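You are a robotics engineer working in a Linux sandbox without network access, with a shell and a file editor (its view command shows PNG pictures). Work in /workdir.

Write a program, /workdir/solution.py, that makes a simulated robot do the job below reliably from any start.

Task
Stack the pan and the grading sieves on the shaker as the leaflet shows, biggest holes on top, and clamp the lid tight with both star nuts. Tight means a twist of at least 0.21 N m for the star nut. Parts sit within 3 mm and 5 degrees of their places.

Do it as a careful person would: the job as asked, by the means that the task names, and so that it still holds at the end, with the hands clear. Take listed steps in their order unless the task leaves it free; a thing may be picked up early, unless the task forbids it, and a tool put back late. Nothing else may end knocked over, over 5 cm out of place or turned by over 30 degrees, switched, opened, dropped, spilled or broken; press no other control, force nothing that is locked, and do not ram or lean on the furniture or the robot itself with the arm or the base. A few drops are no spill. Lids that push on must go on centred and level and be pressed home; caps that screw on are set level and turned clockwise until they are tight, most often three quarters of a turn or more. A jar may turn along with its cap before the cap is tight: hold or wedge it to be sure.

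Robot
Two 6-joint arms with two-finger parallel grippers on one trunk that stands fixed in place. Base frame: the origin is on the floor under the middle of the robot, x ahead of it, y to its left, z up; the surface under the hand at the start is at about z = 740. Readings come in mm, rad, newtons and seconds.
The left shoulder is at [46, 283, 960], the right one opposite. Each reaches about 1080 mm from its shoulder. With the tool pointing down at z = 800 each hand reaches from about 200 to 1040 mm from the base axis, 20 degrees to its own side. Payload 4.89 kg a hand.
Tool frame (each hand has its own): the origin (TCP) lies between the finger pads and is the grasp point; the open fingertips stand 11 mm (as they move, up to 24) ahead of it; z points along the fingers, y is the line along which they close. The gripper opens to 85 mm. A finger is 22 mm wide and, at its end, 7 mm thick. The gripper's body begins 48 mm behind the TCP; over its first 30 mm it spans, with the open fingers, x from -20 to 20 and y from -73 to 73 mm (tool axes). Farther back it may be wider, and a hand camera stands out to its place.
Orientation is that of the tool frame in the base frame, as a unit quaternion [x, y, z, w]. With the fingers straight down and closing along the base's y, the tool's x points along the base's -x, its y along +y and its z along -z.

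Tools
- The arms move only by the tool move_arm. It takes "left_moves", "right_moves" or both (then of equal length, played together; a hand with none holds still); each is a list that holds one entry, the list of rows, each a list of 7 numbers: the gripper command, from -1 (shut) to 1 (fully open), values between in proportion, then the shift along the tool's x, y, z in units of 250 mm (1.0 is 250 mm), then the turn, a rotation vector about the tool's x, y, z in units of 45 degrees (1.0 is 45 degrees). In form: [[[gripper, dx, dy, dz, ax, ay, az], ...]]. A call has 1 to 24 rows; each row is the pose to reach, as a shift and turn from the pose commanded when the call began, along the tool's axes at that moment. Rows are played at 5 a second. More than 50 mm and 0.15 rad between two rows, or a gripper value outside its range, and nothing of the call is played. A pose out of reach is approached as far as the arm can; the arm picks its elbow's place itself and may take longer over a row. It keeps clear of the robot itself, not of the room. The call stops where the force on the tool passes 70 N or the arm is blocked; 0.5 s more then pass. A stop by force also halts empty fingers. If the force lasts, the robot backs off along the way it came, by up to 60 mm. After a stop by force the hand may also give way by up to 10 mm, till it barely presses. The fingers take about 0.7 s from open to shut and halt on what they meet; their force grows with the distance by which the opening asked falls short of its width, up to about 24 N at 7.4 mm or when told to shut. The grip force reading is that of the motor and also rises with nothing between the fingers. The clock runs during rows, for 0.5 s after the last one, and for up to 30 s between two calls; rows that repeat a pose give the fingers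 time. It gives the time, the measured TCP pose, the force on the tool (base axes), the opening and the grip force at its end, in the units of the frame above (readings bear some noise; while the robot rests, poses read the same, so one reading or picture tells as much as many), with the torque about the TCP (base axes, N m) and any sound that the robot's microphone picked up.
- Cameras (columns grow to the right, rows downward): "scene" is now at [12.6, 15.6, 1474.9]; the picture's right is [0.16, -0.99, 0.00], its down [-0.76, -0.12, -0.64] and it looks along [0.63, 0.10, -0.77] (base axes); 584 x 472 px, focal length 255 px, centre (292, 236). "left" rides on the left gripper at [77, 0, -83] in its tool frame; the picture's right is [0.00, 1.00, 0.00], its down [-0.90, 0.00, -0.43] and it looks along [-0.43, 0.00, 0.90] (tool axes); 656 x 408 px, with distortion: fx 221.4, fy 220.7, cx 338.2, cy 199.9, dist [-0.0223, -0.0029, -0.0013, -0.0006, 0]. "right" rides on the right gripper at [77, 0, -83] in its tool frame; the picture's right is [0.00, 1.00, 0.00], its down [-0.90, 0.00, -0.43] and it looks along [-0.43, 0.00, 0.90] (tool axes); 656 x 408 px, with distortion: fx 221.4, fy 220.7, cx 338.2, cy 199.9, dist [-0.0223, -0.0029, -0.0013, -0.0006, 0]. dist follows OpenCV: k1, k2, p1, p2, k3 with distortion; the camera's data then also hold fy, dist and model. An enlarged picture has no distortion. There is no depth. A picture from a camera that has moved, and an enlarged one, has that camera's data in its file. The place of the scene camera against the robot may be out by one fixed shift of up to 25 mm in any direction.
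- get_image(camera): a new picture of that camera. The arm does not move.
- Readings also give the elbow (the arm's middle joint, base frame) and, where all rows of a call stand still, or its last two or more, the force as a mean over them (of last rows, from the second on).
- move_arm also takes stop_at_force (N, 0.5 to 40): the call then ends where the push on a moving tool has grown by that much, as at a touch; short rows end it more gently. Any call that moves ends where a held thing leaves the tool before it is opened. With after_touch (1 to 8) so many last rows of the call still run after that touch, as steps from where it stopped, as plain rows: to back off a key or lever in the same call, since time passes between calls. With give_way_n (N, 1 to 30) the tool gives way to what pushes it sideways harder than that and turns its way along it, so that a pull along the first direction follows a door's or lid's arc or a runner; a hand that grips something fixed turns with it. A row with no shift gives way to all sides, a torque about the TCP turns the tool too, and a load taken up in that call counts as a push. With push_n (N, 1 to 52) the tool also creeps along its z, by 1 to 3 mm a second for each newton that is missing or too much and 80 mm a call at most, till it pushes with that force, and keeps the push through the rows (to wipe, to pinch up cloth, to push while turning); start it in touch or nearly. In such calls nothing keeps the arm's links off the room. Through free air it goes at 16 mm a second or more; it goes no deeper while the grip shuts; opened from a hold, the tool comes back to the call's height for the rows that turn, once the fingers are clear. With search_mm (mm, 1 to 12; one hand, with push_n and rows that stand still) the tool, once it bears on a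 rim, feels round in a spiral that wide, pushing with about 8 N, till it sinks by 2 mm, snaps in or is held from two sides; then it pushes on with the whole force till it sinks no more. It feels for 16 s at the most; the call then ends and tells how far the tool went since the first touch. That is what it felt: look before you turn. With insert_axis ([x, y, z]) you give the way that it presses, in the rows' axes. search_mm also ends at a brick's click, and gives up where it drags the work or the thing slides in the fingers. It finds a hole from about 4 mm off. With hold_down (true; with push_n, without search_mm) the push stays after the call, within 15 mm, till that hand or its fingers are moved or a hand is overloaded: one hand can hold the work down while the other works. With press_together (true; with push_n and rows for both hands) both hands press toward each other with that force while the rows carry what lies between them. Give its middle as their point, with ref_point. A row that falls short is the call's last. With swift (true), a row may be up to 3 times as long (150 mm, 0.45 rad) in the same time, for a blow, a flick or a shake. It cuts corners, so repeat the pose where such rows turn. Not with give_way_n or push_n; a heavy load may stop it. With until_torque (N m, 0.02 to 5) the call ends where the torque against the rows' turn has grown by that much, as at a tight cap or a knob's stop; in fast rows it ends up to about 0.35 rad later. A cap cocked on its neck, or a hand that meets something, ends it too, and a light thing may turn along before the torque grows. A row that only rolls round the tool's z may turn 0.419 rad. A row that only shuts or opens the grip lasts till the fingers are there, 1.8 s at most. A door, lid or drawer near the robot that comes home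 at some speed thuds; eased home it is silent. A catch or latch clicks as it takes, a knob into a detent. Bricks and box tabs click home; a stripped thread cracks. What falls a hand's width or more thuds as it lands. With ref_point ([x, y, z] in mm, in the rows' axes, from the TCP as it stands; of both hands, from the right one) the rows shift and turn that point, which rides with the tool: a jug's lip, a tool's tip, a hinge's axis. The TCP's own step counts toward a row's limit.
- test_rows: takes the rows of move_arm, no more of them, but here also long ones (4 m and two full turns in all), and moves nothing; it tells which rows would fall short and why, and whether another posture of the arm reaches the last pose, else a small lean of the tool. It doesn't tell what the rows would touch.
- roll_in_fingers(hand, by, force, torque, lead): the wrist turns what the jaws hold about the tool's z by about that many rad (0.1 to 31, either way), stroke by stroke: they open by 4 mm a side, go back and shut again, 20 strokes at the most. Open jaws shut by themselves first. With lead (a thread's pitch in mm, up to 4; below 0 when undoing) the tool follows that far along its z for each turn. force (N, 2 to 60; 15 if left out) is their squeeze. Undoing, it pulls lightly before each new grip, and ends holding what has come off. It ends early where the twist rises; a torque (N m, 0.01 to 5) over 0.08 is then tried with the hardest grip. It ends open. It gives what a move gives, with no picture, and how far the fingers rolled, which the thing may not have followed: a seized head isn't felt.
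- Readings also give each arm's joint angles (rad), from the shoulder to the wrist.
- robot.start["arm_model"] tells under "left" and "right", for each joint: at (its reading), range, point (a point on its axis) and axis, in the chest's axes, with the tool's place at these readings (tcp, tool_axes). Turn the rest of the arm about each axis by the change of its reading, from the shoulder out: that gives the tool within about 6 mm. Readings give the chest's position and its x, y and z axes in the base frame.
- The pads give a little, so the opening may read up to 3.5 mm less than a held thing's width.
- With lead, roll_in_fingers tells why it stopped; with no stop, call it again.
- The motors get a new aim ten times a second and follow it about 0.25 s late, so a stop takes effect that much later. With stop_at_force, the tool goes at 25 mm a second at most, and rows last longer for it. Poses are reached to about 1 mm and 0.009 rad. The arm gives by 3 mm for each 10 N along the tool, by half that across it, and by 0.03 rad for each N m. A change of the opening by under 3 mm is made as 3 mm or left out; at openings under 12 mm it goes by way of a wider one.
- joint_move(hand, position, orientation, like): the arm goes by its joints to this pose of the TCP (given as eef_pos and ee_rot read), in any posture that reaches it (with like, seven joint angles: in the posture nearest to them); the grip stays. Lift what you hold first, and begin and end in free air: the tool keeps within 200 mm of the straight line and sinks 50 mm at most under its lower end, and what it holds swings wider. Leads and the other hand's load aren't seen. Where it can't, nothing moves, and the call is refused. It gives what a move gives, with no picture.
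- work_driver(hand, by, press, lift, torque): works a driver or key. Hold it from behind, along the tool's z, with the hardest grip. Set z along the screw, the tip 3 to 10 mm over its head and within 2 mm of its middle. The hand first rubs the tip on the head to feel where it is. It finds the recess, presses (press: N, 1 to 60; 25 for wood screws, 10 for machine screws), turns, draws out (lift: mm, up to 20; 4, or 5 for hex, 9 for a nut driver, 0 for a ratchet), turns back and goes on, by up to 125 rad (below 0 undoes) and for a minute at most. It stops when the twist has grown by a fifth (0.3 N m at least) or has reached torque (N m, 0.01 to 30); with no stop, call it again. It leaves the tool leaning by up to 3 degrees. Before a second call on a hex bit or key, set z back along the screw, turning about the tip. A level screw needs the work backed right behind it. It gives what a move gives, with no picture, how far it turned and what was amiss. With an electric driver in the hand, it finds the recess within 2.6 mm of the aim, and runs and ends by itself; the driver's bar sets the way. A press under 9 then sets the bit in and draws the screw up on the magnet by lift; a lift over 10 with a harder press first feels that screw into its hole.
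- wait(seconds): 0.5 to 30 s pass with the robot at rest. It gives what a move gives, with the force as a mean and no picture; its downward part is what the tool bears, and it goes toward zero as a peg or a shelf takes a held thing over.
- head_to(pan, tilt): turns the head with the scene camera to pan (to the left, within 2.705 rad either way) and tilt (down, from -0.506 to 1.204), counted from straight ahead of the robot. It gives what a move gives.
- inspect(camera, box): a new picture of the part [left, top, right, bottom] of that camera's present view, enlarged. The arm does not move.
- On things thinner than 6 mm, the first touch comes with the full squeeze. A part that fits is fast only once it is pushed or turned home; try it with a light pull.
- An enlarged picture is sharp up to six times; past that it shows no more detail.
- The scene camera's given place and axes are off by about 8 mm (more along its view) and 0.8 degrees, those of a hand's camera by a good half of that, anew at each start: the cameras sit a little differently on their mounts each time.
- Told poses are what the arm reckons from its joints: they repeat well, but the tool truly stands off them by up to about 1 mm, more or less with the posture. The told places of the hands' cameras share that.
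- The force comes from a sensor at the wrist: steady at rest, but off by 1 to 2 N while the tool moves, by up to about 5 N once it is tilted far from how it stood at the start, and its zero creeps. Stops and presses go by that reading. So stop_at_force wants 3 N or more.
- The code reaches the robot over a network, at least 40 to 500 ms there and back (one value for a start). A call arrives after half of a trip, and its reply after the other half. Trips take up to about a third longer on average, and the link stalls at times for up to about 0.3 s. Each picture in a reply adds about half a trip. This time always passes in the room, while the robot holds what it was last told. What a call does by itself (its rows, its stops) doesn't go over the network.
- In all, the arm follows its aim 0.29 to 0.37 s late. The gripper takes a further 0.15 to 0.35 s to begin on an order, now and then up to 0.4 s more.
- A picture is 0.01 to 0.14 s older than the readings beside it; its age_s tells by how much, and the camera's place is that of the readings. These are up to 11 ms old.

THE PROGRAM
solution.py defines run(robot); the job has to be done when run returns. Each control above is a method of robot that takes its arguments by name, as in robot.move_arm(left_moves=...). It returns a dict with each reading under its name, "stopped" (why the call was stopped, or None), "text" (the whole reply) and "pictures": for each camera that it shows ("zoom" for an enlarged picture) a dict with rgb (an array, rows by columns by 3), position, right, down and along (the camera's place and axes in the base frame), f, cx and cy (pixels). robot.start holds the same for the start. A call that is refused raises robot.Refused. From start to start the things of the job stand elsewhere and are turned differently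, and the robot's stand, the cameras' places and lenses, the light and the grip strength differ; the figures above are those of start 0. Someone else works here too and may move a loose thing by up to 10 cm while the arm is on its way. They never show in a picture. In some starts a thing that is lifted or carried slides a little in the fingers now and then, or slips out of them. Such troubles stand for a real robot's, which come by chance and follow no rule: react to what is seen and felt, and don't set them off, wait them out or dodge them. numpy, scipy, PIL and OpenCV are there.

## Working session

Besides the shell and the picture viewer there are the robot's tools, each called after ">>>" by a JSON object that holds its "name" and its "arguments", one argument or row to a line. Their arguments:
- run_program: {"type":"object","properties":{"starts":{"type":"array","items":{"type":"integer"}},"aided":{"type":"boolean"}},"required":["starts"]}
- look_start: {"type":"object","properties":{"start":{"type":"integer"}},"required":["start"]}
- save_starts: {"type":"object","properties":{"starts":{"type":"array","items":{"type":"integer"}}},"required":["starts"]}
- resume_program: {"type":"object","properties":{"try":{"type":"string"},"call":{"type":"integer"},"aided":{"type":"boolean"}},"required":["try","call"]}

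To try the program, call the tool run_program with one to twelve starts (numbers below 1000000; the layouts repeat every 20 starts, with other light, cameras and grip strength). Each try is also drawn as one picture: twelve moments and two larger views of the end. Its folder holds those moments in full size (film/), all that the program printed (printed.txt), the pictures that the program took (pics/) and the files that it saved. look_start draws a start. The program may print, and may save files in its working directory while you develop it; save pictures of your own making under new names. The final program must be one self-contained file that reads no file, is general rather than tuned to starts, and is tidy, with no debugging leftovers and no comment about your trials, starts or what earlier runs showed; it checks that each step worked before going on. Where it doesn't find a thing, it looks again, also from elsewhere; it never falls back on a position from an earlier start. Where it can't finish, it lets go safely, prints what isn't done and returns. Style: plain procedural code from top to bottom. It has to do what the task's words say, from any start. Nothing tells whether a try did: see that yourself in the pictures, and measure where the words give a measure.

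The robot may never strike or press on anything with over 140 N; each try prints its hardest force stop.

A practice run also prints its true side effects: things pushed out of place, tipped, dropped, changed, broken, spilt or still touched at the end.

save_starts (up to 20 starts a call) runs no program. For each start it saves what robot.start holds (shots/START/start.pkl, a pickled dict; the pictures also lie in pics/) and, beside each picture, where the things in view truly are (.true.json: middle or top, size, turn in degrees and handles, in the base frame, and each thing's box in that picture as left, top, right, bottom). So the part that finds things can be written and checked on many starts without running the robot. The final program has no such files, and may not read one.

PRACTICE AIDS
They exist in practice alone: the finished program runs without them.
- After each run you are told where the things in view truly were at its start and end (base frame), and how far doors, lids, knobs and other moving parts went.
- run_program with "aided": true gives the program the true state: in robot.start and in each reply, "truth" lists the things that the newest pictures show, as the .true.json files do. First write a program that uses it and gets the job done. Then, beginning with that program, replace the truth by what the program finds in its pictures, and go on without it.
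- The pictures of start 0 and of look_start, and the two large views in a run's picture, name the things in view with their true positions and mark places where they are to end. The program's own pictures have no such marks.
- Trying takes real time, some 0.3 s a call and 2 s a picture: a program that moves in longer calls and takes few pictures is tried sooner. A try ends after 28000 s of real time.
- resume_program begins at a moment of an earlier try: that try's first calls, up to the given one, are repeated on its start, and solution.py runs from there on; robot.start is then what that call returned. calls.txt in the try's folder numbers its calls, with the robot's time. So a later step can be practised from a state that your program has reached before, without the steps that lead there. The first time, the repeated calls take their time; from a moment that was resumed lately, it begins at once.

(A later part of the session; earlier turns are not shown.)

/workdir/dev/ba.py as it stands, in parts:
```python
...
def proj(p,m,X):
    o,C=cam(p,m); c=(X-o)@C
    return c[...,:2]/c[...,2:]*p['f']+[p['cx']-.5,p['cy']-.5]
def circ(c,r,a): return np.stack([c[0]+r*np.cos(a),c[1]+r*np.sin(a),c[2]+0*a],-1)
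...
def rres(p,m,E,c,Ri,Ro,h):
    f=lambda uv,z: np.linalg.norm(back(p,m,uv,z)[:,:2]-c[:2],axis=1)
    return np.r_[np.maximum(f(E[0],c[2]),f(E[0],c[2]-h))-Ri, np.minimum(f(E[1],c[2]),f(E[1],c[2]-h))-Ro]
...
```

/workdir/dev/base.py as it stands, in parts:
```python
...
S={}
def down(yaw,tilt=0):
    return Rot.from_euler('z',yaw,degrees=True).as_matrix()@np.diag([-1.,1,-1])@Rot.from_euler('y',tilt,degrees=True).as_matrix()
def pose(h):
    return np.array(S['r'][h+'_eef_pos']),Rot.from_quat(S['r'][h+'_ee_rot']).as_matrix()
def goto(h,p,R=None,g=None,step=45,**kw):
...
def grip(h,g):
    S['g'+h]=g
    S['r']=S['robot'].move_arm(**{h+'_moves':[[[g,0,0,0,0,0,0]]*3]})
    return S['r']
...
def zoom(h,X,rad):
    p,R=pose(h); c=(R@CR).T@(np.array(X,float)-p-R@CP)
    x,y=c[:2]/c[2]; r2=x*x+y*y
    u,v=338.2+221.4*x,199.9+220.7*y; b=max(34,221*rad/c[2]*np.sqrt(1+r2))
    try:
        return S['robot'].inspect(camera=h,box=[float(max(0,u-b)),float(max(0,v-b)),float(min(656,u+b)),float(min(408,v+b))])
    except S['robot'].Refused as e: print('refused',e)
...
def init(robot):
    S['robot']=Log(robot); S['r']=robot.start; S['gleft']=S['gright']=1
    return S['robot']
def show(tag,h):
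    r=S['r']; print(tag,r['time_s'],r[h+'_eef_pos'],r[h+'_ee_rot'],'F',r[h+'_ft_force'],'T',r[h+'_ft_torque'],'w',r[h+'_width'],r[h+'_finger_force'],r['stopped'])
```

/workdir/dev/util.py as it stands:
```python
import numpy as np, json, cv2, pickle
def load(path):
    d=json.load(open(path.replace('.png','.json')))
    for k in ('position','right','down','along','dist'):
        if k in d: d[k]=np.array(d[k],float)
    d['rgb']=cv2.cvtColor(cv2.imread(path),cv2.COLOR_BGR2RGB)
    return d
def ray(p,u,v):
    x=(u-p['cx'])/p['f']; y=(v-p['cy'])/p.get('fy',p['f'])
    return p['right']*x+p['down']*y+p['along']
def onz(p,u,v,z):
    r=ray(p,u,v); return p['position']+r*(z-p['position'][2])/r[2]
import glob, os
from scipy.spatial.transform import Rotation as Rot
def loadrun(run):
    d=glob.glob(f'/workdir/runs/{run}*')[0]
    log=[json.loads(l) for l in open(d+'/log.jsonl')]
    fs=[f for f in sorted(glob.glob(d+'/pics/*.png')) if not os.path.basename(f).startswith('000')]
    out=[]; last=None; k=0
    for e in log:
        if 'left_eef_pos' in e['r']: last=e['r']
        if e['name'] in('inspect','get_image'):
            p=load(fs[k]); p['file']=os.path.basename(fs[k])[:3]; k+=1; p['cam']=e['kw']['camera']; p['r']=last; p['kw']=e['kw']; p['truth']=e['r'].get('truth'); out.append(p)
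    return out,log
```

View /workdir/runs/004_start0/film.png

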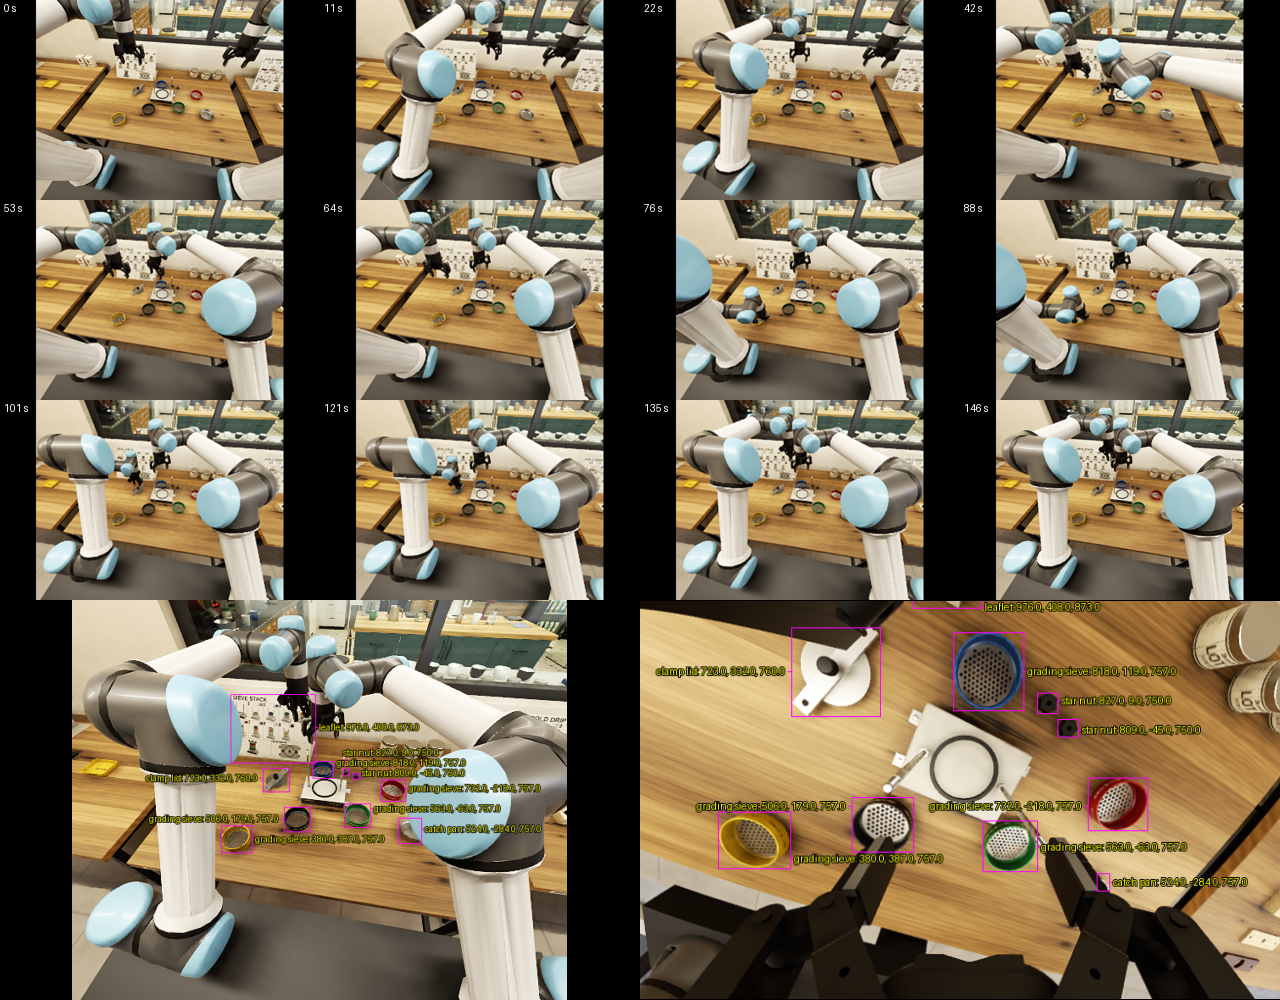

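View /tmp/a.png

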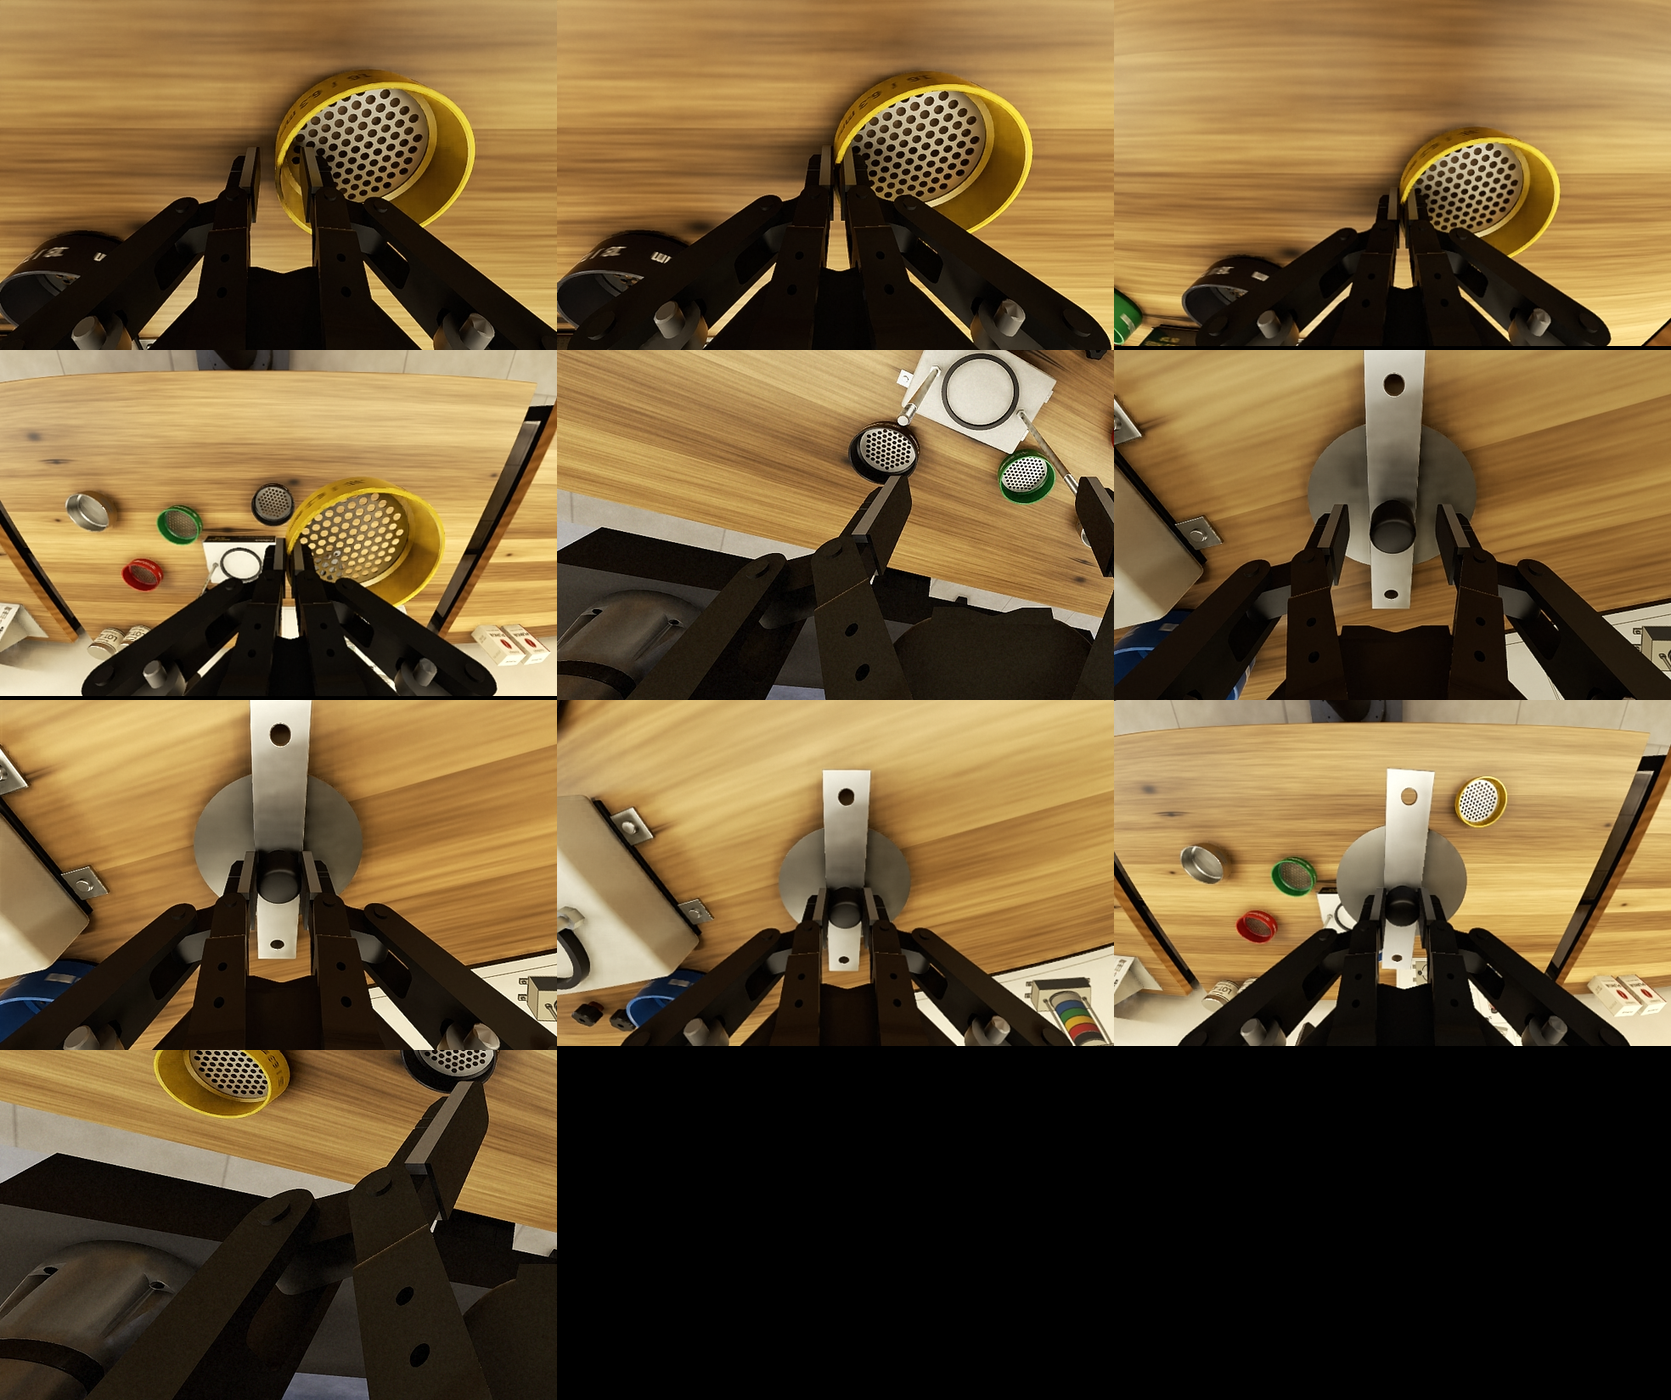

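```bash
cd /workdir; cat > dev/ba2.py <<'EOF'
from ba import *
def ringedges2(p,m,c,Ri=48,Ro=56):
    g=cv2.cvtColor(p['rgb'],cv2.COLOR_RGB2GRAY).astype(np.float32)
    a=np.linspace(0,2*np.pi,180,endpoint=False)
    best=None
    for dx in range(-12,13,2):
        for dy in range(-12,13,2):
            uv=proj(p,m,circ(c+[dx,dy,0],52.5,a)); s=ndi.map_coordinates(g,uv.T[::-1],order=1,cval=128).mean()
            if best is None or s<best[0]: best=(s,c+[dx,dy,0])
    c=best[1]; rr=np.arange(43,62,.05)
    uv=np.stack([proj(p,m,circ(c,r,a)) for r in rr],1)
    pr=ndi.map_coordinates(g,[uv[...,1],uv[...,0]],order=1); d=ndi.gaussian_filter1d(pr,8,axis=1,order=1)
    i=d.argmin(1); o=d.argmax(1); k=np.arange(180); ok=(pr[:,0]>110)&(pr[:,-1]>110)&(pr.min(1)<100)
    return uv[k,i][ok],uv[k,o][ok]
P,log=loadrun('004')
C=np.array([660,93,780.])
V={h:[p for p in P if p['cam']==h and int(p['file'])<70 and abs(proj(p,np.zeros(6),C)-[328,206]).max()<40] for h in('left','right')}
E={h:[ringedges2(p,np.zeros(6),C) for p in V[h]] for h in V}
M={}
for h in V:
    print(h,[p['file'] for p in V[h]],[len(e[0]) for e in E[h]])
    def res(x):
        return np.concatenate([rres(p,x[:6],e,x[6:9],*x[9:12])*52/x[9] for p,e in zip(V[h],E[h])]+[x[:3]/30,x[3:6]/100])
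    s=least_squares(res,np.r_[np.zeros(6),660,93,780,48,56,3],loss='soft_l1',f_scale=.2)
    print(h,s.x,np.std(s.fun)); x=s.x; M[h]=x
    for p,e in zip(V[h],E[h]):
        s=least_squares(lambda c:rres(p,x[:6],e,c,*x[9:12]),x[6:9],loss='soft_l1',f_scale=.2); print(p['file'],s.x-x[6:9],np.std(s.fun))
pickle.dump(M,open('/workdir/dev/m0.pkl','wb'))
print([e['r']['text'][-400:] for e in log if e['name']=='move_arm' and 44<e['r']['time_s']<46])
print([e['r']['text'][-400:] for e in log if e['name']=='move_arm' and 62<e['r']['time_s']<64])
print([t for p in P[-12:] for t in p['truth'] if t['name'] in('leaflet','lot tin')][:4])
EOF
cd dev; python3 ba2.py
```

```text
left ['002', '007', '011', '014', '016', '021', '023', '028', '030', '033'] [180, 149, 75, 180, 170, 135, 176, 180, 161, 174]
left [ -1.616   3.774 -10.115  10.716   7.407  -1.307 670.145  89.756 789.605  49.177  56.135   6.252] 0.5819859203674909
002 [-0.022 -0.095  0.181] 0.2945473294024947
007 [ 0.31   0.013 -0.26 ] 0.46873071498983254
011 [ 0.102 -0.323 -0.053] 0.5422394630780516
014 [0.233 0.114 0.487] 0.39711186344447313
016 [-0.145 -0.319 -0.265] 0.9056012668368859
021 [-0.187 -0.208 -0.458] 0.5763335213357527
023 [-0.188  0.226  0.548] 0.36188684203537413
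028 [-0.083 -0.169 -0.678] 0.6702698981874331
030 [0.159 0.171 0.134] 0.429595381766141
033 [-0.218 -0.004  0.055] 0.1884237378507291
right ['037', '041', '046', '048', '051', '055', '058', '062', '065', '068'] [180, 127, 57, 180, 171, 127, 152, 152, 180, 180]
right [ -0.02   -0.537  -2.047   5.658  -4.672  -5.289 669.403  88.087 789.779  49.09   56.114   6.134] 0.7606151129575615
037 [-0.055 -0.051  0.099] 0.2706888035457273
041 [ 0.281  0.007 -0.908] 0.21242375589811308
046 [ 0.662 -0.126 -0.617] 0.25586170226514443
048 [-0.032  0.106 -0.076] 0.26574572697108373
051 [-0.065  0.138 -0.124] 0.8472674227776533
055 [ 0.157 -0.056  0.031] 0.706312872800324
058 [ 0.231 -0.116  0.44 ] 0.24977623359474657
062 [0.018 0.009 0.074] 0.8351955308842544
065 [-0.001  0.068  0.059] 1.4558487249499803
068 [-0.042 -0.184 -0.128] 0.4002938285622967
[".143, 1.571, -0.202]\nright_elbow: [361.9, -213.9, 1177.0]\nright hand out of reach, approached as far as the arm can: row 7 (row 7: joint 3 at its end (1 is at the shoulder); short by 34.0 mm and 0.105 rad)\nright joints allow a turn about the tool's z of: [3.142, -2.793]\nchest position: [-0.1, 0.0, 960.1]\nchest axes: [[1.0, 0.0, 0.0], [0.0, 1.0, 0.0], [0.0, 0.0, 1.0]]\nhead pan, tilt: [0.157, 0.873]"]
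[".7, 1.538, 1.702, -3.063]\nright_elbow: [315.0, -245.0, 1250.9]\nright hand out of reach, approached as far as the arm can: row 1 (row 1: joint 6 at its end (1 is at the shoulder); short by 3.0 mm and 0.14 rad)\nright joints allow a turn about the tool's z of: [6.109, 0.0]\nchest position: [-0.1, 0.0, 960.1]\nchest axes: [[1.0, 0.0, 0.0], [0.0, 1.0, 0.0], [0.0, 0.0, 1.0]]\nhead pan, tilt: [0.157, 0.873]"]
[{'name': 'leaflet', 'centre': [976.0, 408.0, 873.0], 'size': [420.0, 193.0, 265.0], 'yaw': -90.0, 'tilt': 0, 'foot_top_z': [740.0, 1005.0]}, {'name': 'leaflet', 'centre': [976.0, 408.0, 873.0], 'size': [420.0, 193.0, 265.0], 'yaw': -90.0, 'tilt': 0, 'foot_top_z': [740.0, 1005.0]}, {'name': 'leaflet', 'centre': [976.0, 408.0, 873.0], 'size': [420.0, 193.0, 265.0], 'yaw': -90.0, 'tilt': 0, 'foot_top_z': [740.0, 1005.0]}, {'name': 'leaflet', 'centre': [976.0, 408.0, 873.0], 'size': [420.0, 193.0, 265.0], 'yaw': -90.0, 'tilt': 0, 'foot_top_z': [740.0, 1005.0]}]
```

```bash
cd /workdir; cat > dev/shk.py <<'EOF'
from ba import *
def projd(p,X):
    d=X-p['position']; z=d@p['along']; x=d@p['right']/z; y=d@p['down']/z
    if 'dist' in p:
        k1,k2,p1,p2,k3=p['dist']; r=x*x+y*y; k=1+k1*r+k2*r*r
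        x,y=x*k+2*p1*x*y+p2*(r+2*x*x),y*k+p1*(r+2*y*y)+2*p2*x*y
    return np.stack([x*p['f']+p['cx']-.5,y*p.get('fy',p['f'])+p['cy']-.5],-1)
ims=[]
for s in range(20):
    d=pickle.load(open(f'/workdir/shots/{s}/start.pkl','rb'))
    xs=np.arange(1250,200,-3.); ys=np.arange(750,-650,-3.)
    G=np.stack(np.broadcast_arrays(xs[:,None],ys[None],788.),-1)
    out=[]
    for c in ('scene','left','right'):
        p=d['pictures'][c]; uv=projd(p,G).astype(np.float32)
        im=cv2.remap(p['rgb'],uv,None,cv2.INTER_LINEAR)
        if c=='scene': ims.append(im)
        g=im.min(2).astype(np.float32)
        r=np.hypot(*np.mgrid[-22:23,-22:23])*3
        T=np.where((r>48)&(r<57),0,1).astype(np.float32); m=(r<66); T=(T-T[m].mean())*m
        sc=cv2.filter2D(g,-1,T/np.abs(T).sum()*2)
        i,j=np.unravel_index(sc.argmax(),sc.shape); out.append((int(xs[i]),int(ys[j]),int(sc.max())))
    x,y=np.median(np.array(out)[:,:2],0)
    print(s,out,'L',int(np.hypot(x-60,y-420)),'R',int(np.hypot(x-60,y+420)),'left post',int(np.hypot(x-60,y+70-420)),int(np.hypot(x-60,y+70+420)),'right post',int(np.hypot(x-60,y-70-420)),int(np.hypot(x-60,y-70+420)))
M=np.vstack([np.hstack(ims[k:k+4]) for k in range(0,20,4)])
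cv2.imwrite('/tmp/a.png',cv2.resize(M[...,::-1],None,fx=.85,fy=.85,interpolation=cv2.INTER_AREA))
EOF
cd dev; python3 shk.py
```

```text
0 [(653, 96, 87), (671, 90, 121), (674, 93, 130)] L 693 R 797 left post 662 844 right post 728 754
1 [(716, 147, 154), (722, 141, 116), (716, 129, 118)] L 712 R 863 left post 688 910 right post 743 819
2 [(785, 39, 97), (776, 42, 89), (764, 30, 102)] L 811 R 850 left post 780 890 right post 846 814
3 [(827, 48, 76), (824, 39, 127), (821, 39, 120)] L 853 R 891 left post 824 929 right post 887 857
4 [(701, 90, 111), (659, 93, 100), (671, 96, 124)] L 693 R 797 left post 662 844 right post 728 754
5 [(671, 36, 139), (665, 36, 117), (662, 42, 99)] L 716 R 757 left post 681 801 right post 756 717
6 [(668, -81, 118), (659, -72, 135), (674, -60, 115)] L 782 R 700 left post 740 737 right post 827 668
7 [(677, 54, 111), (674, 45, 116), (683, 36, 106)] L 722 R 772 left post 688 816 right post 760 732
8 [(674, 117, 62), (668, 93, 121), (668, 90, 121)] L 690 R 795 left post 660 842 right post 726 752
9 [(758, 132, 93), (761, 138, 151), (779, 138, 143)] L 755 R 895 left post 732 941 right post 784 854
10 [(779, 87, 144), (764, 90, 123), (764, 90, 131)] L 777 R 869 left post 750 912 right post 809 830
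11 [(734, 93, 97), (710, 99, 92), (719, 87, 100)] L 735 R 835 left post 707 879 right post 769 794
12 [(668, 27, 112), (665, 48, 81), (668, 42, 101)] L 715 R 763 left post 681 807 right post 755 723
13 [(767, -21, 106), (512, 246, 47), (773, -3, 119)] L 823 R 820 left post 790 858 right post 861 787
14 [(776, 81, 115), (767, 87, 104), (770, 102, 89)] L 784 R 872 left post 757 914 right post 816 833
15 [(674, 9, 134), (668, -3, 101), (665, -21, 115)] L 740 R 737 left post 703 778 right post 782 700
16 [(641, -84, 126), (611, -57, 100), (629, -51, 108)] L 742 R 674 left post 699 715 right post 789 640
17 [(596, 57, 110), (617, 36, 112), (617, 30, 111)] L 676 R 719 left post 639 766 right post 718 677
18 [(719, 69, 108), (716, 96, 129), (722, 93, 101)] L 735 R 835 left post 707 879 right post 769 794
19 [(638, 54, 98), (620, 36, 117), (617, 36, 80)] L 679 R 722 left post 642 768 right post 720 680
```

View /tmp/a.png

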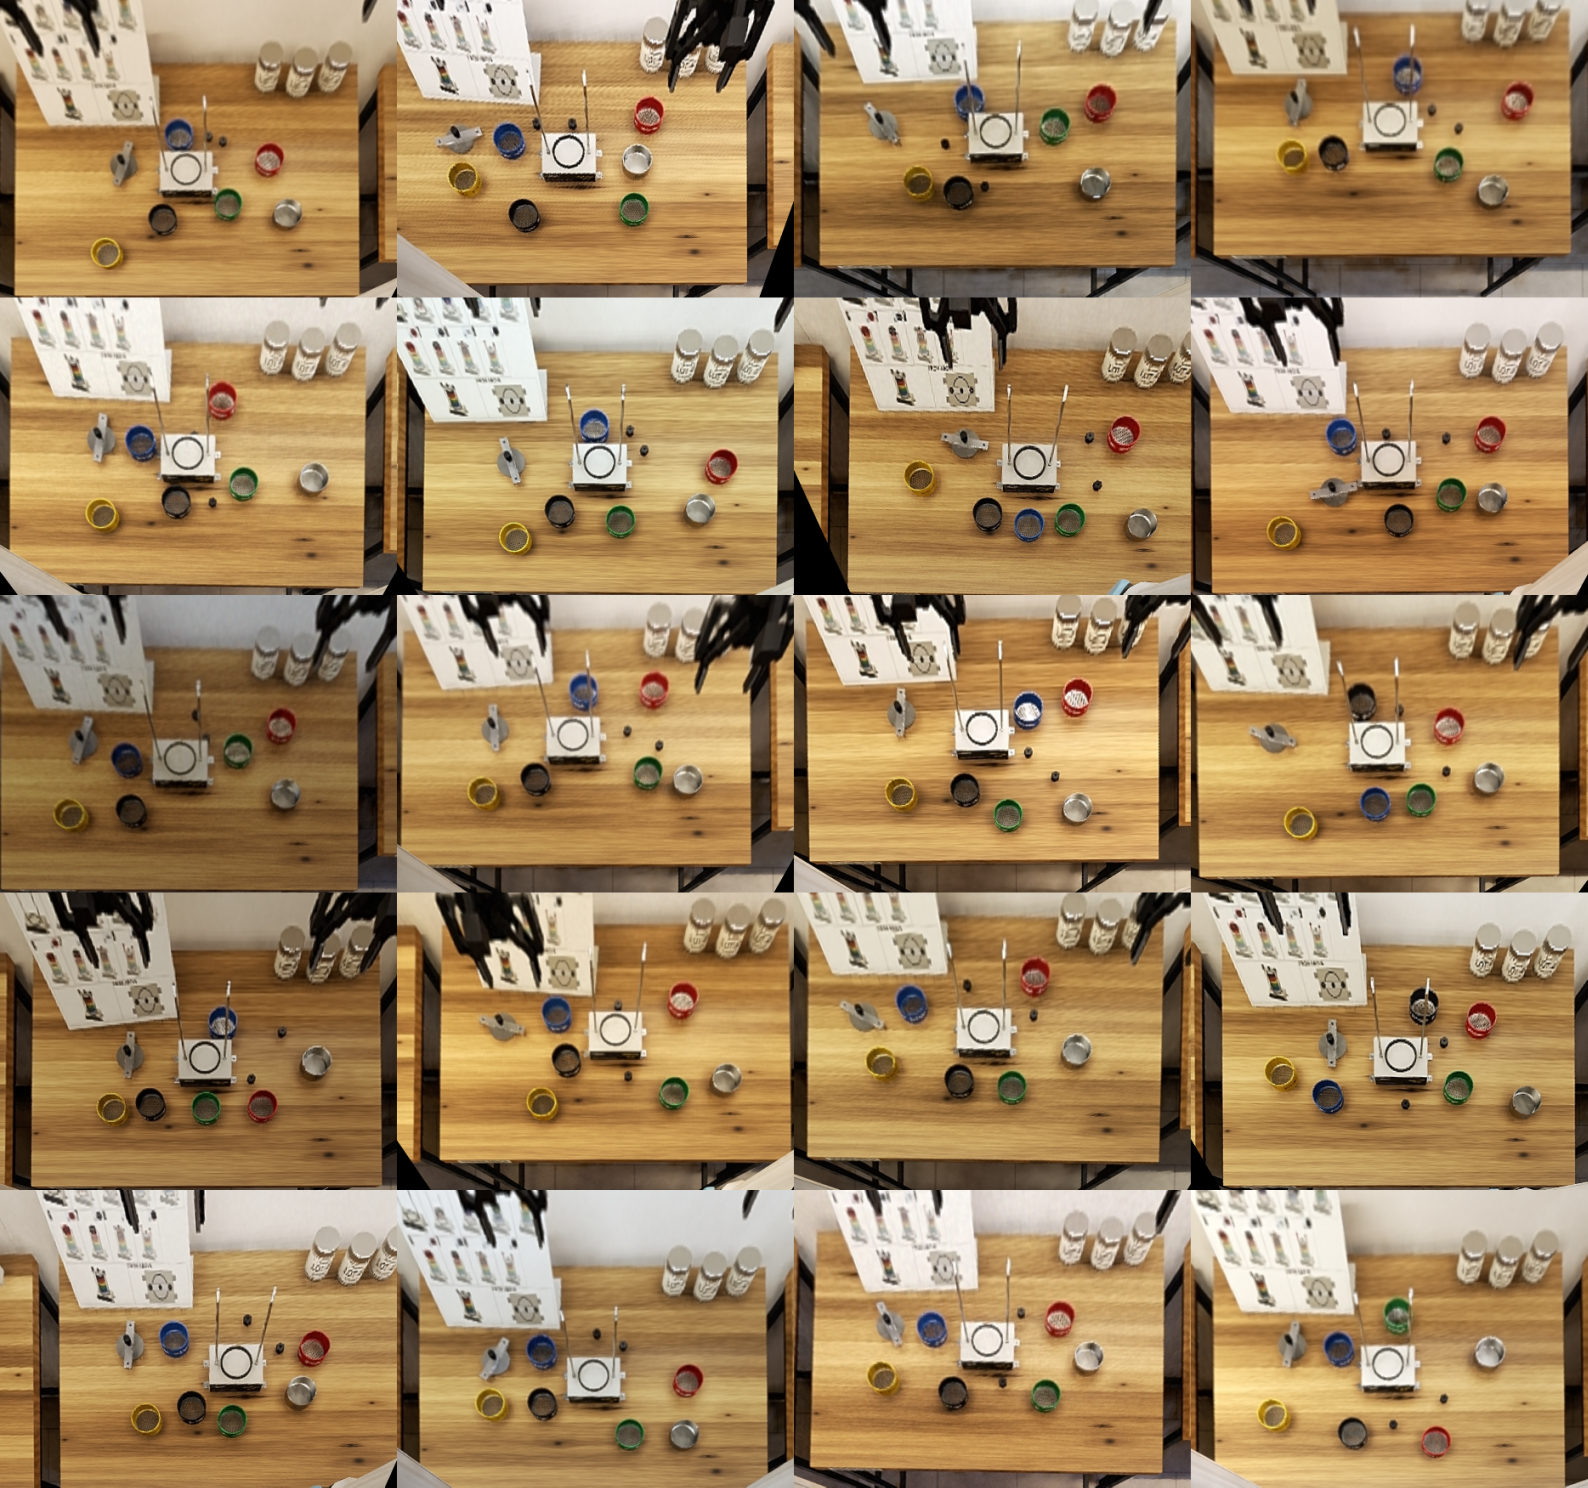

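```bash
cd /workdir; cat > dev/dims.py <<'EOF'
from ba import *
M=pickle.load(open('/workdir/dev/m0.pkl','rb'))
P3,_=loadrun('003'); D={p['file']:p for p in P3}
P4,_=loadrun('004'); D4={p['file']:p for p in P4}
def grad(p):
    if 'gx' not in p:
        g=cv2.GaussianBlur(np.sqrt(p['rgb'].astype(np.float32)+10),(0,0),1.0)
        p['gx']=cv2.Sobel(g,-1,1,0)/8;p['gy']=cv2.Sobel(g,-1,0,1)/8
def score(ps,c,r,a=np.linspace(0,2*np.pi,120,endpoint=False)):
    s=0
    for p in ps:
        grad(p); m=M[p['cam']][:6]
        uv=proj(p,m,circ(c,r,a)); t=proj(p,m,circ(c,r,a+.001))-uv; t/=np.linalg.norm(t,axis=1)[:,None]
        uv=uv[None].astype(np.float32)
        gx=cv2.remap(p['gx'],uv,None,cv2.INTER_CUBIC)[0];gy=cv2.remap(p['gy'],uv,None,cv2.INTER_CUBIC)[0]
        e=np.linalg.norm(gx*t[:,1:]-gy*t[:,:1],axis=1); s+=np.mean(e/(e+.5))
    return s/len(ps)
from scipy.optimize import differential_evolution as de
def find(tag,ps,c,r,dc,dz,dr):
    s=de(lambda x:-score(ps,x[:3],x[3]),[(c[0]-dc,c[0]+dc),(c[1]-dc,c[1]+dc),(c[2]-dz,c[2]+dz),(r-dr,r+dr)],seed=1,tol=1e-3,popsize=15,polish=False,maxiter=80)
    print(tag,s.x,round(-s.fun,3)); return s.x
def rz(ps,c,rs,zs):
    return np.array([[score(ps,[c[0],c[1],z],r) for r in rs] for z in zs])
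def rect(p,c,z,half,res,yaw=0):
    g=np.arange(-half,half,res); a=np.radians(yaw); X,Y=np.meshgrid(g,-g)
    G=np.stack([c[0]+X*np.cos(a)-Y*np.sin(a),c[1]+X*np.sin(a)+Y*np.cos(a),z+0*X],-1)
    return cv2.remap(p['rgb'],proj(p,M[p['cam']][:6],G).astype(np.float32),None,cv2.INTER_CUBIC)
if __name__=='__main__':
    g=lambda *a:[D[i] for i in a]
    find('postL left',g('009','015','020','027'),[670,160,984],3,2,5,.6)
    find('postR left',g('010','016','021','028'),[670,20,984],3,2,5,.6)
    find('postL right',g('050','055','061','068'),[669.5,158,984],3,2,5,.6)
    find('postR right',g('051','056','062','069'),[669.5,18,984],3,2,5,.6)
    find('yel out',g('039','041','044'),[378,386,774],51.5,2,2,1)
    find('yel in',g('039','041','044'),[378,386,774],49,2,2,1)
    find('red out',g('081','083','086'),[732,-220,774],51.5,2,2,1)
    find('red in',g('081','083','086'),[732,-220,774],49,2,2,1)
    find('pan ledge',g('073','075','078'),[524,-286,748],49,2,4,1)
    find('pan ledge in',g('073','075','078'),[524,-286,748],44,2,4,2)
    a=np.radians(-17)
    for s in(1,-1): find('hole',g('031','034','036')+[D4['100']],[723+s*70*np.cos(a),331+s*70*np.sin(a),757],5,2,4,1)
    cv2.imwrite('/tmp/a.png',np.hstack([rect(D['036'],[723,331],757,100,.25,-17),rect(D['088'],[809,-47],760,20,.05,-9)])[...,::-1])
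EOF
cd dev; time python3 dims.py
```

```text
postL left [669.695 159.238 985.935   3.058] 0.585
postR left [669.488  20.61  985.957   2.963] 0.647
postL right [669.557 157.569 984.86    3.021] 0.659
postR right [669.564  18.078 984.715   2.994] 0.575
yel out [377.095 386.396 774.309  51.682] 0.73
yel in [377.055 386.388 773.972  48.672] 0.756
red out [ 731.342 -220.064  773.718   52.047] 0.662
red in [ 731.408 -220.056  773.395   48.943] 0.731
pan ledge [ 523.758 -285.546  748.225   48.9  ] 0.605
pan ledge in [ 523.638 -285.384  746.517   45.215] 0.627
hole [789.403 310.381 757.438   4.725] 0.894
hole [655.657 352.03  757.126   4.792] 0.9
real	0m12.695s
user	0m12.563s
sys	0m0.324s
```

View /tmp/a.png

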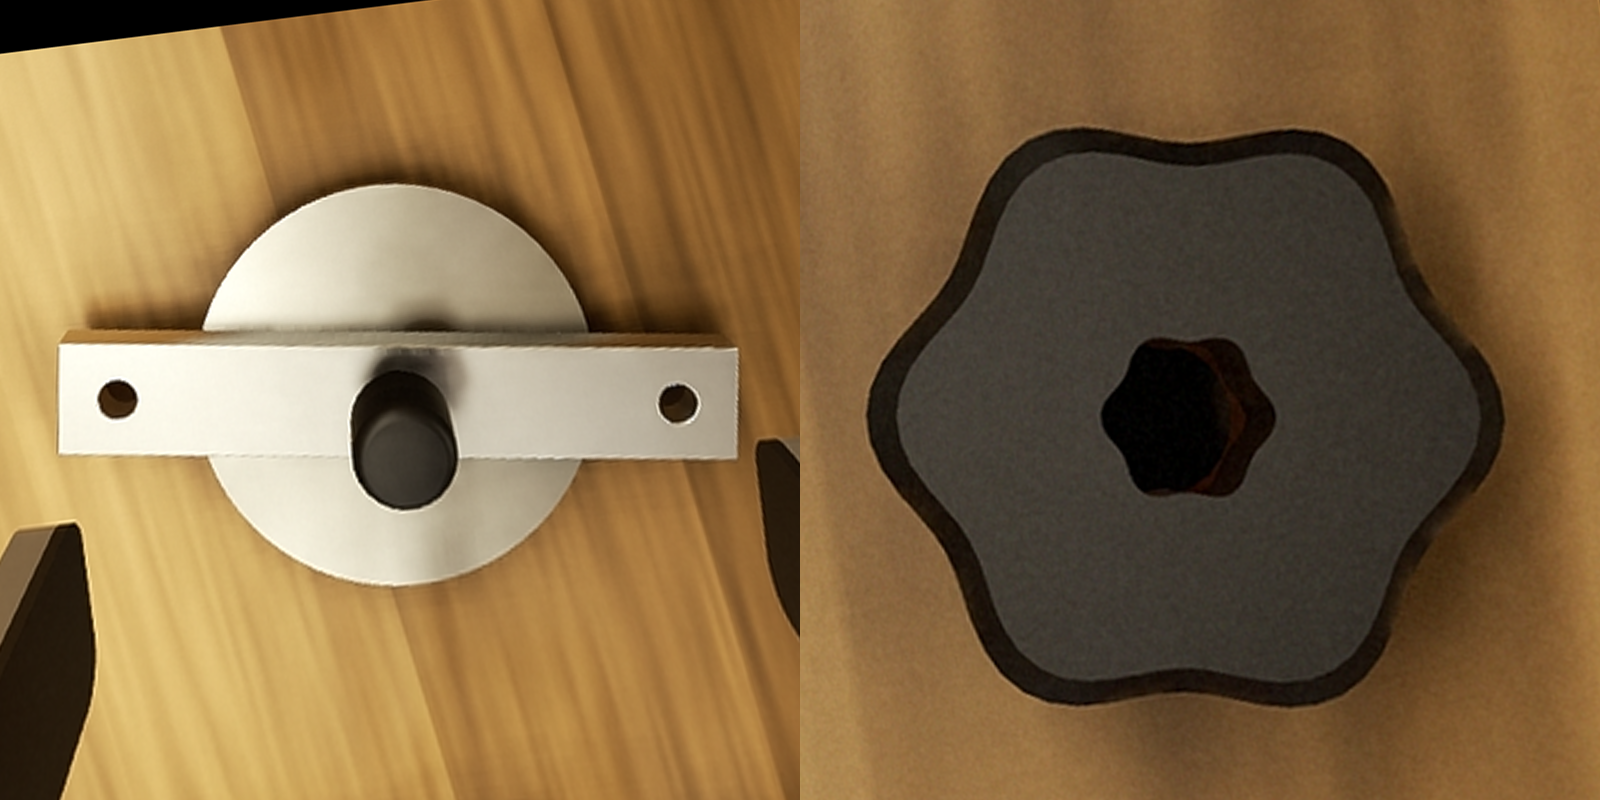

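```bash
cd /workdir; cat >> dev/base.py <<'EOF'
def w2g(w): return w/42.5-1
def yaw_now(h):
    p,R=pose(h); q=S['r'][h+'_joint angles']; hd=np.degrees(q[0])*(-1 if h=='left' else 1)
    y=np.degrees(np.arctan2(-R[0,1],R[1,1])); return hd+(y-hd+180)%360-180
def go(h,p,yaw=None,w=None,**kw):
    g=None if w is None else w2g(w)
    if yaw is None: yaw=S['yaw'+h]
    S['yaw'+h]=yaw
    y0=yaw_now(h)
    if abs(yaw-y0)>150: goto(h,(pose(h)[0]+p)/2,down((yaw+y0)/2),g)
    r=goto(h,p,down(yaw),g,**kw)
    if 'out of reach' in r['text']: print('REACH',p)
    return r
def shift(h,d,n=1,**kw):
    p,R=pose(h); d=R.T@np.array(d,float)
    S['r']=S['robot'].move_arm(**{h+'_moves':[[[S['g'+h],*(d*(k+1)/n/250),0,0,0] for k in range(n)]]},**kw); return S['r']
def extra(r): return [l for l in r['text'].split('\n') if not l.startswith(('left_','right_','chest','head','time'))]
EOF
cat dev/base.py > solution.py; cat >> solution.py <<'EOF'
def run(robot):
    robot=init(robot)
    T=robot.start['truth']; park={'left':[450,480,1050],'right':[450,-480,1050]}
    go('left',park['left'],0)
    parts=[('right',[524,-284],90,-1),('left',[818,119],0,-1),('right',[563,-63],90,-1),('left',[378,386],-90,1),('right',[732,-218],90,-1),('left',[506,179],-90,1)]
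    for k,(h,c,yaw,sg) in enumerate(parts):
        X=np.array([*c,0.])-down(yaw)@[0,50*sg,0]
        go(h,X+[0,0,1050],yaw,26); go(h,X+[0,0,810]); go(h,X+[0,0,776],stop_at_force=8); show('down',h)
        grip(h,-1); show('grip',h); zoom(h,[*c,770],55)
        go(h,X+[0,0,1050]); zoom(h,[*c,1045],55)
        go(h,[620,90,1050],-90*sg); z=784+28*k+36
        go(h,[620,90,z+12]);go(h,[620,90,z+9]); zoom(h,[670,90,z+3],55); show('above',h)
        for i in range(6):
            shift(h,[0,0,-2]); show(' step',h)
            if S['r'][h+'_ft_force'][2]>4: break
        grip(h,w2g(20)); zoom(h,[670,90,z-6],55); go(h,[620,90,1050]); r=zoom(h,[670,90,z],70)
        print([(t['centre'],t['tilt'],t['foot_top_z']) for t in r['truth'] if abs(t['centre'][0]-670)<20 and abs(t['centre'][1]-90)<20])
        go(h,park[h],0)
    h='left'
    go(h,[723,331,900],-17,50); go(h,[723,331,810]); go(h,[723,331,765],stop_at_force=5); show('lid down',h)
    shift(h,[0,0,5]); show('lid',h); grip(h,-1); show('lid grip',h); robot.get_image(camera=h)
    go(h,[723,331,1060]); 
    # side view of the lid
    go('right',[560,-100,1100],90); goto('right',[560,40,1080],down(90,-50)); show('cam','right')
    go(h,[560,250,1060],0); zoom('right',[560,250,1040],60); go('right',[560,-100,1100],90); go('right',park['right'],0)
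    go(h,[670,90,1060],-90); go(h,[670,90,1015]); go(h,[670,90,1012]); show('lid above',h)
    zoom(h,[670,160,995],15); zoom(h,[670,20,995],15); robot.get_image(camera=h)
    for i in range(14):
        shift(h,[0,0,-2.5]); show(' step',h)
        if S['r'][h+'_ft_force'][2]>4: break
    grip(h,w2g(50)); go(h,[670,90,1060]); r=robot.get_image(camera=h)
    print([(t['centre'],t['tilt'],t['foot_top_z']) for t in r['truth'] if abs(t['centre'][0]-670)<20 and abs(t['centre'][1]-90)<20])
    go(h,park[h],0)
    h='right'
    go(h,[809,-45,900],-9,45); go(h,[809,-45,790]); go(h,[809,-45,767],stop_at_force=6); grip(h,-1); show('nut grip',h); zoom(h,[809,-45,755],20)
    go(h,[809,-45,900]); go(h,[560,-150,1060],0)
    go('left',[560,200,1100],-90); goto('left',[560,30,1080],down(-90,-50)); go(h,[560,-150,1060],-90); zoom('left',[560,-150,1045],20); go(h,[560,-150,1060],0); go('left',[560,200,1100],-90); go('left',park['left'],0)
    go(h,[670,20,1060],120); go(h,[670,20,1020]); go(h,[670,20,1016]); show('nut above',h); zoom(h,[670,20,1000],25)
    print('calls',robot.n)
EOF
```

```text
(no output)
```

>>> {"name": "run_program", "arguments": {
  "starts": [0],
  "aided": true
}}

```text
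start 0: the program ran to its end; ended at 305 s after 184 calls; force stops 0; side effects: grade nut is still touched; picture: runs/005_start0/film.png
truly, at the start (base frame, mm): catch pan middle [524.0, -284.0, 757.0], turned 66.0 degrees; grading sieve middle [818.0, 119.0, 757.0], turned 83.0 degrees; grading sieve middle [563.0, -63.0, 757.0], turned 108.0 degrees; grading sieve middle [378.0, 386.0, 757.0], turned 173.0 degrees; grading sieve middle [732.0, -218.0, 757.0], turned 21.0 degrees; grading sieve middle [506.0, 179.0, 757.0], turned 75.0 degrees; clamp lid middle [723.0, 331.0, 760.0], turned -17.0 degrees; star nut middle [809.0, -45.0, 750.0], turned -9.0 degrees; star nut middle [827.0, 9.0, 750.0], turned -97.0 degrees
truly, at the end (base frame, mm): catch pan middle [670.0, 90.0, 801.0], turned 65.0 degrees; grading sieve middle [670.0, 90.0, 829.0], turned 172.0 degrees; grading sieve middle [670.0, 90.0, 857.0], turned 108.0 degrees; grading sieve middle [670.0, 90.0, 885.0], turned 177.0 degrees; grading sieve middle [737.0, -218.0, 757.0], turned 22.0 degrees; grading sieve middle [670.0, 90.0, 913.0], turned 79.0 degrees; clamp lid middle [671.0, 89.0, 945.0], turned -90.0 degrees; star nut middle [670.0, 19.0, 995.0], turned 120.0 degrees; star nut middle [827.0, 9.0, 750.0], turned -97.0 degrees
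.02, -0.02] w 28.0 23.4 None
cam 225.3 [560.4, 39.3, 1080.4] [0.641, -0.641, -0.298, -0.301] F [-0.6, 1.5, 2.1] T [-0.41, -0.11, -0.04] w 20.0 0.0 None
lid above 240.6 [669.9, 90.2, 1011.7] [0.707, 0.708, -0.001, -0.001] F [0.6, 0.0, -0.4] T [0.0, 0.11, 0.02] w 28.0 23.1 None
 step 242.6 [670.3, 90.2, 1009.0] [0.707, 0.708, -0.001, -0.001] F [0.8, -0.3, -0.7] T [0.05, 0.13, 0.0] w 28.0 24.1 None
 step 243.6 [669.9, 90.2, 1006.5] [0.707, 0.708, -0.001, -0.001] F [0.7, 0.1, -0.5] T [0.0, 0.12, 0.0] w 28.0 24.1 None
 step 244.6 [670.1, 90.4, 1004.3] [0.707, 0.708, -0.001, -0.001] F [0.3, 0.2, -0.6] T [-0.03, 0.05, -0.01] w 28.0 24.1 None
 step 245.6 [670.2, 90.5, 1001.6] [0.707, 0.708, -0.001, -0.001] F [0.5, 0.4, -0.7] T [-0.04, 0.08, 0.02] w 28.0 24.0 None
 step 246.6 [670.3, 90.2, 999.7] [0.707, 0.708, -0.001, -0.001] F [0.0, -0.1, -0.9] T [0.01, 0.01, 0.02] w 28.0 23.5 None
 step 247.6 [669.5, 90.0, 996.8] [0.707, 0.708, -0.001, -0.001] F [-0.4, 0.3, -0.2] T [-0.03, -0.05, 0.0] w 28.0 23.4 None
 step 248.6 [669.5, 90.2, 994.1] [0.707, 0.708, -0.001, -0.001] F [-0.2, 0.3, -0.5] T [-0.03, -0.02, 0.01] w 28.0 24.0 None
 step 249.6 [669.5, 90.1, 991.3] [0.707, 0.708, -0.001, -0.001] F [0.1, -0.1, -0.4] T [0.02, 0.04, 0.01] w 28.0 23.2 None
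 step 250.6 [669.4, 90.2, 988.9] [0.707, 0.708, -0.001, -0.001] F [0.7, 0.0, -0.5] T [0.0, 0.12, 0.0] w 28.0 23.8 None
 step 251.6 [669.5, 90.0, 986.8] [0.707, 0.708, -0.001, -0.001] F [0.6, -0.1, -1.0] T [0.01, 0.1, 0.03] w 28.0 23.8 None
 step 252.7 [669.6, 90.1, 983.9] [0.707, 0.708, -0.001, -0.001] F [0.6, 0.3, -0.9] T [-0.04, 0.13, 0.01] w 28.0 24.3 None
 step 253.7 [669.5, 90.0, 982.1] [0.707, 0.708, -0.001, -0.001] F [0.7, 0.5, -1.3] T [-0.06, 0.13, 0.01] w 28.0 23.6 None
 step 254.7 [669.8, 90.1, 979.1] [0.707, 0.708, -0.001, -0.001] F [0.7, -0.4, -1.2] T [0.04, 0.14, 0.0] w 28.0 24.1 None
 step 255.7 [669.6, 90.2, 976.4] [0.707, 0.708, -0.001, -0.001] F [0.3, 0.3, -1.2] T [-0.05, 0.05, 0.0] w 28.0 23.6 None
[([670.0, 90.0, 801.0], 0, [784.0, 818.0]), ([670.0, 90.0, 829.0], 0, [812.0, 846.0]), ([670.0, 90.0, 857.0], 0, [840.0, 874.0]), ([670.0, 90.0, 885.0], 0, [868.0, 902.0]), ([670.0, 90.0, 913.0], 0, [896.0, 930.0]), ([671.0, 89.0, 945.0], 0, [924.0, 965.0])]
nut grip 273.0 [808.9, -45.3, 767.8] [0.077, 0.997, 0.002, 0.0] F [-0.1, 0.0, 0.4] T [0.01, -0.01, 0.02] w 30.4 24.1 None
nut above 304.8 [669.8, 19.5, 1016.1] [0.866, -0.499, -0.001, 0.0] F [-0.2, -0.2, 0.2] T [0.03, -0.03, 0.03] w 30.4 23.8 None
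calls 184
```

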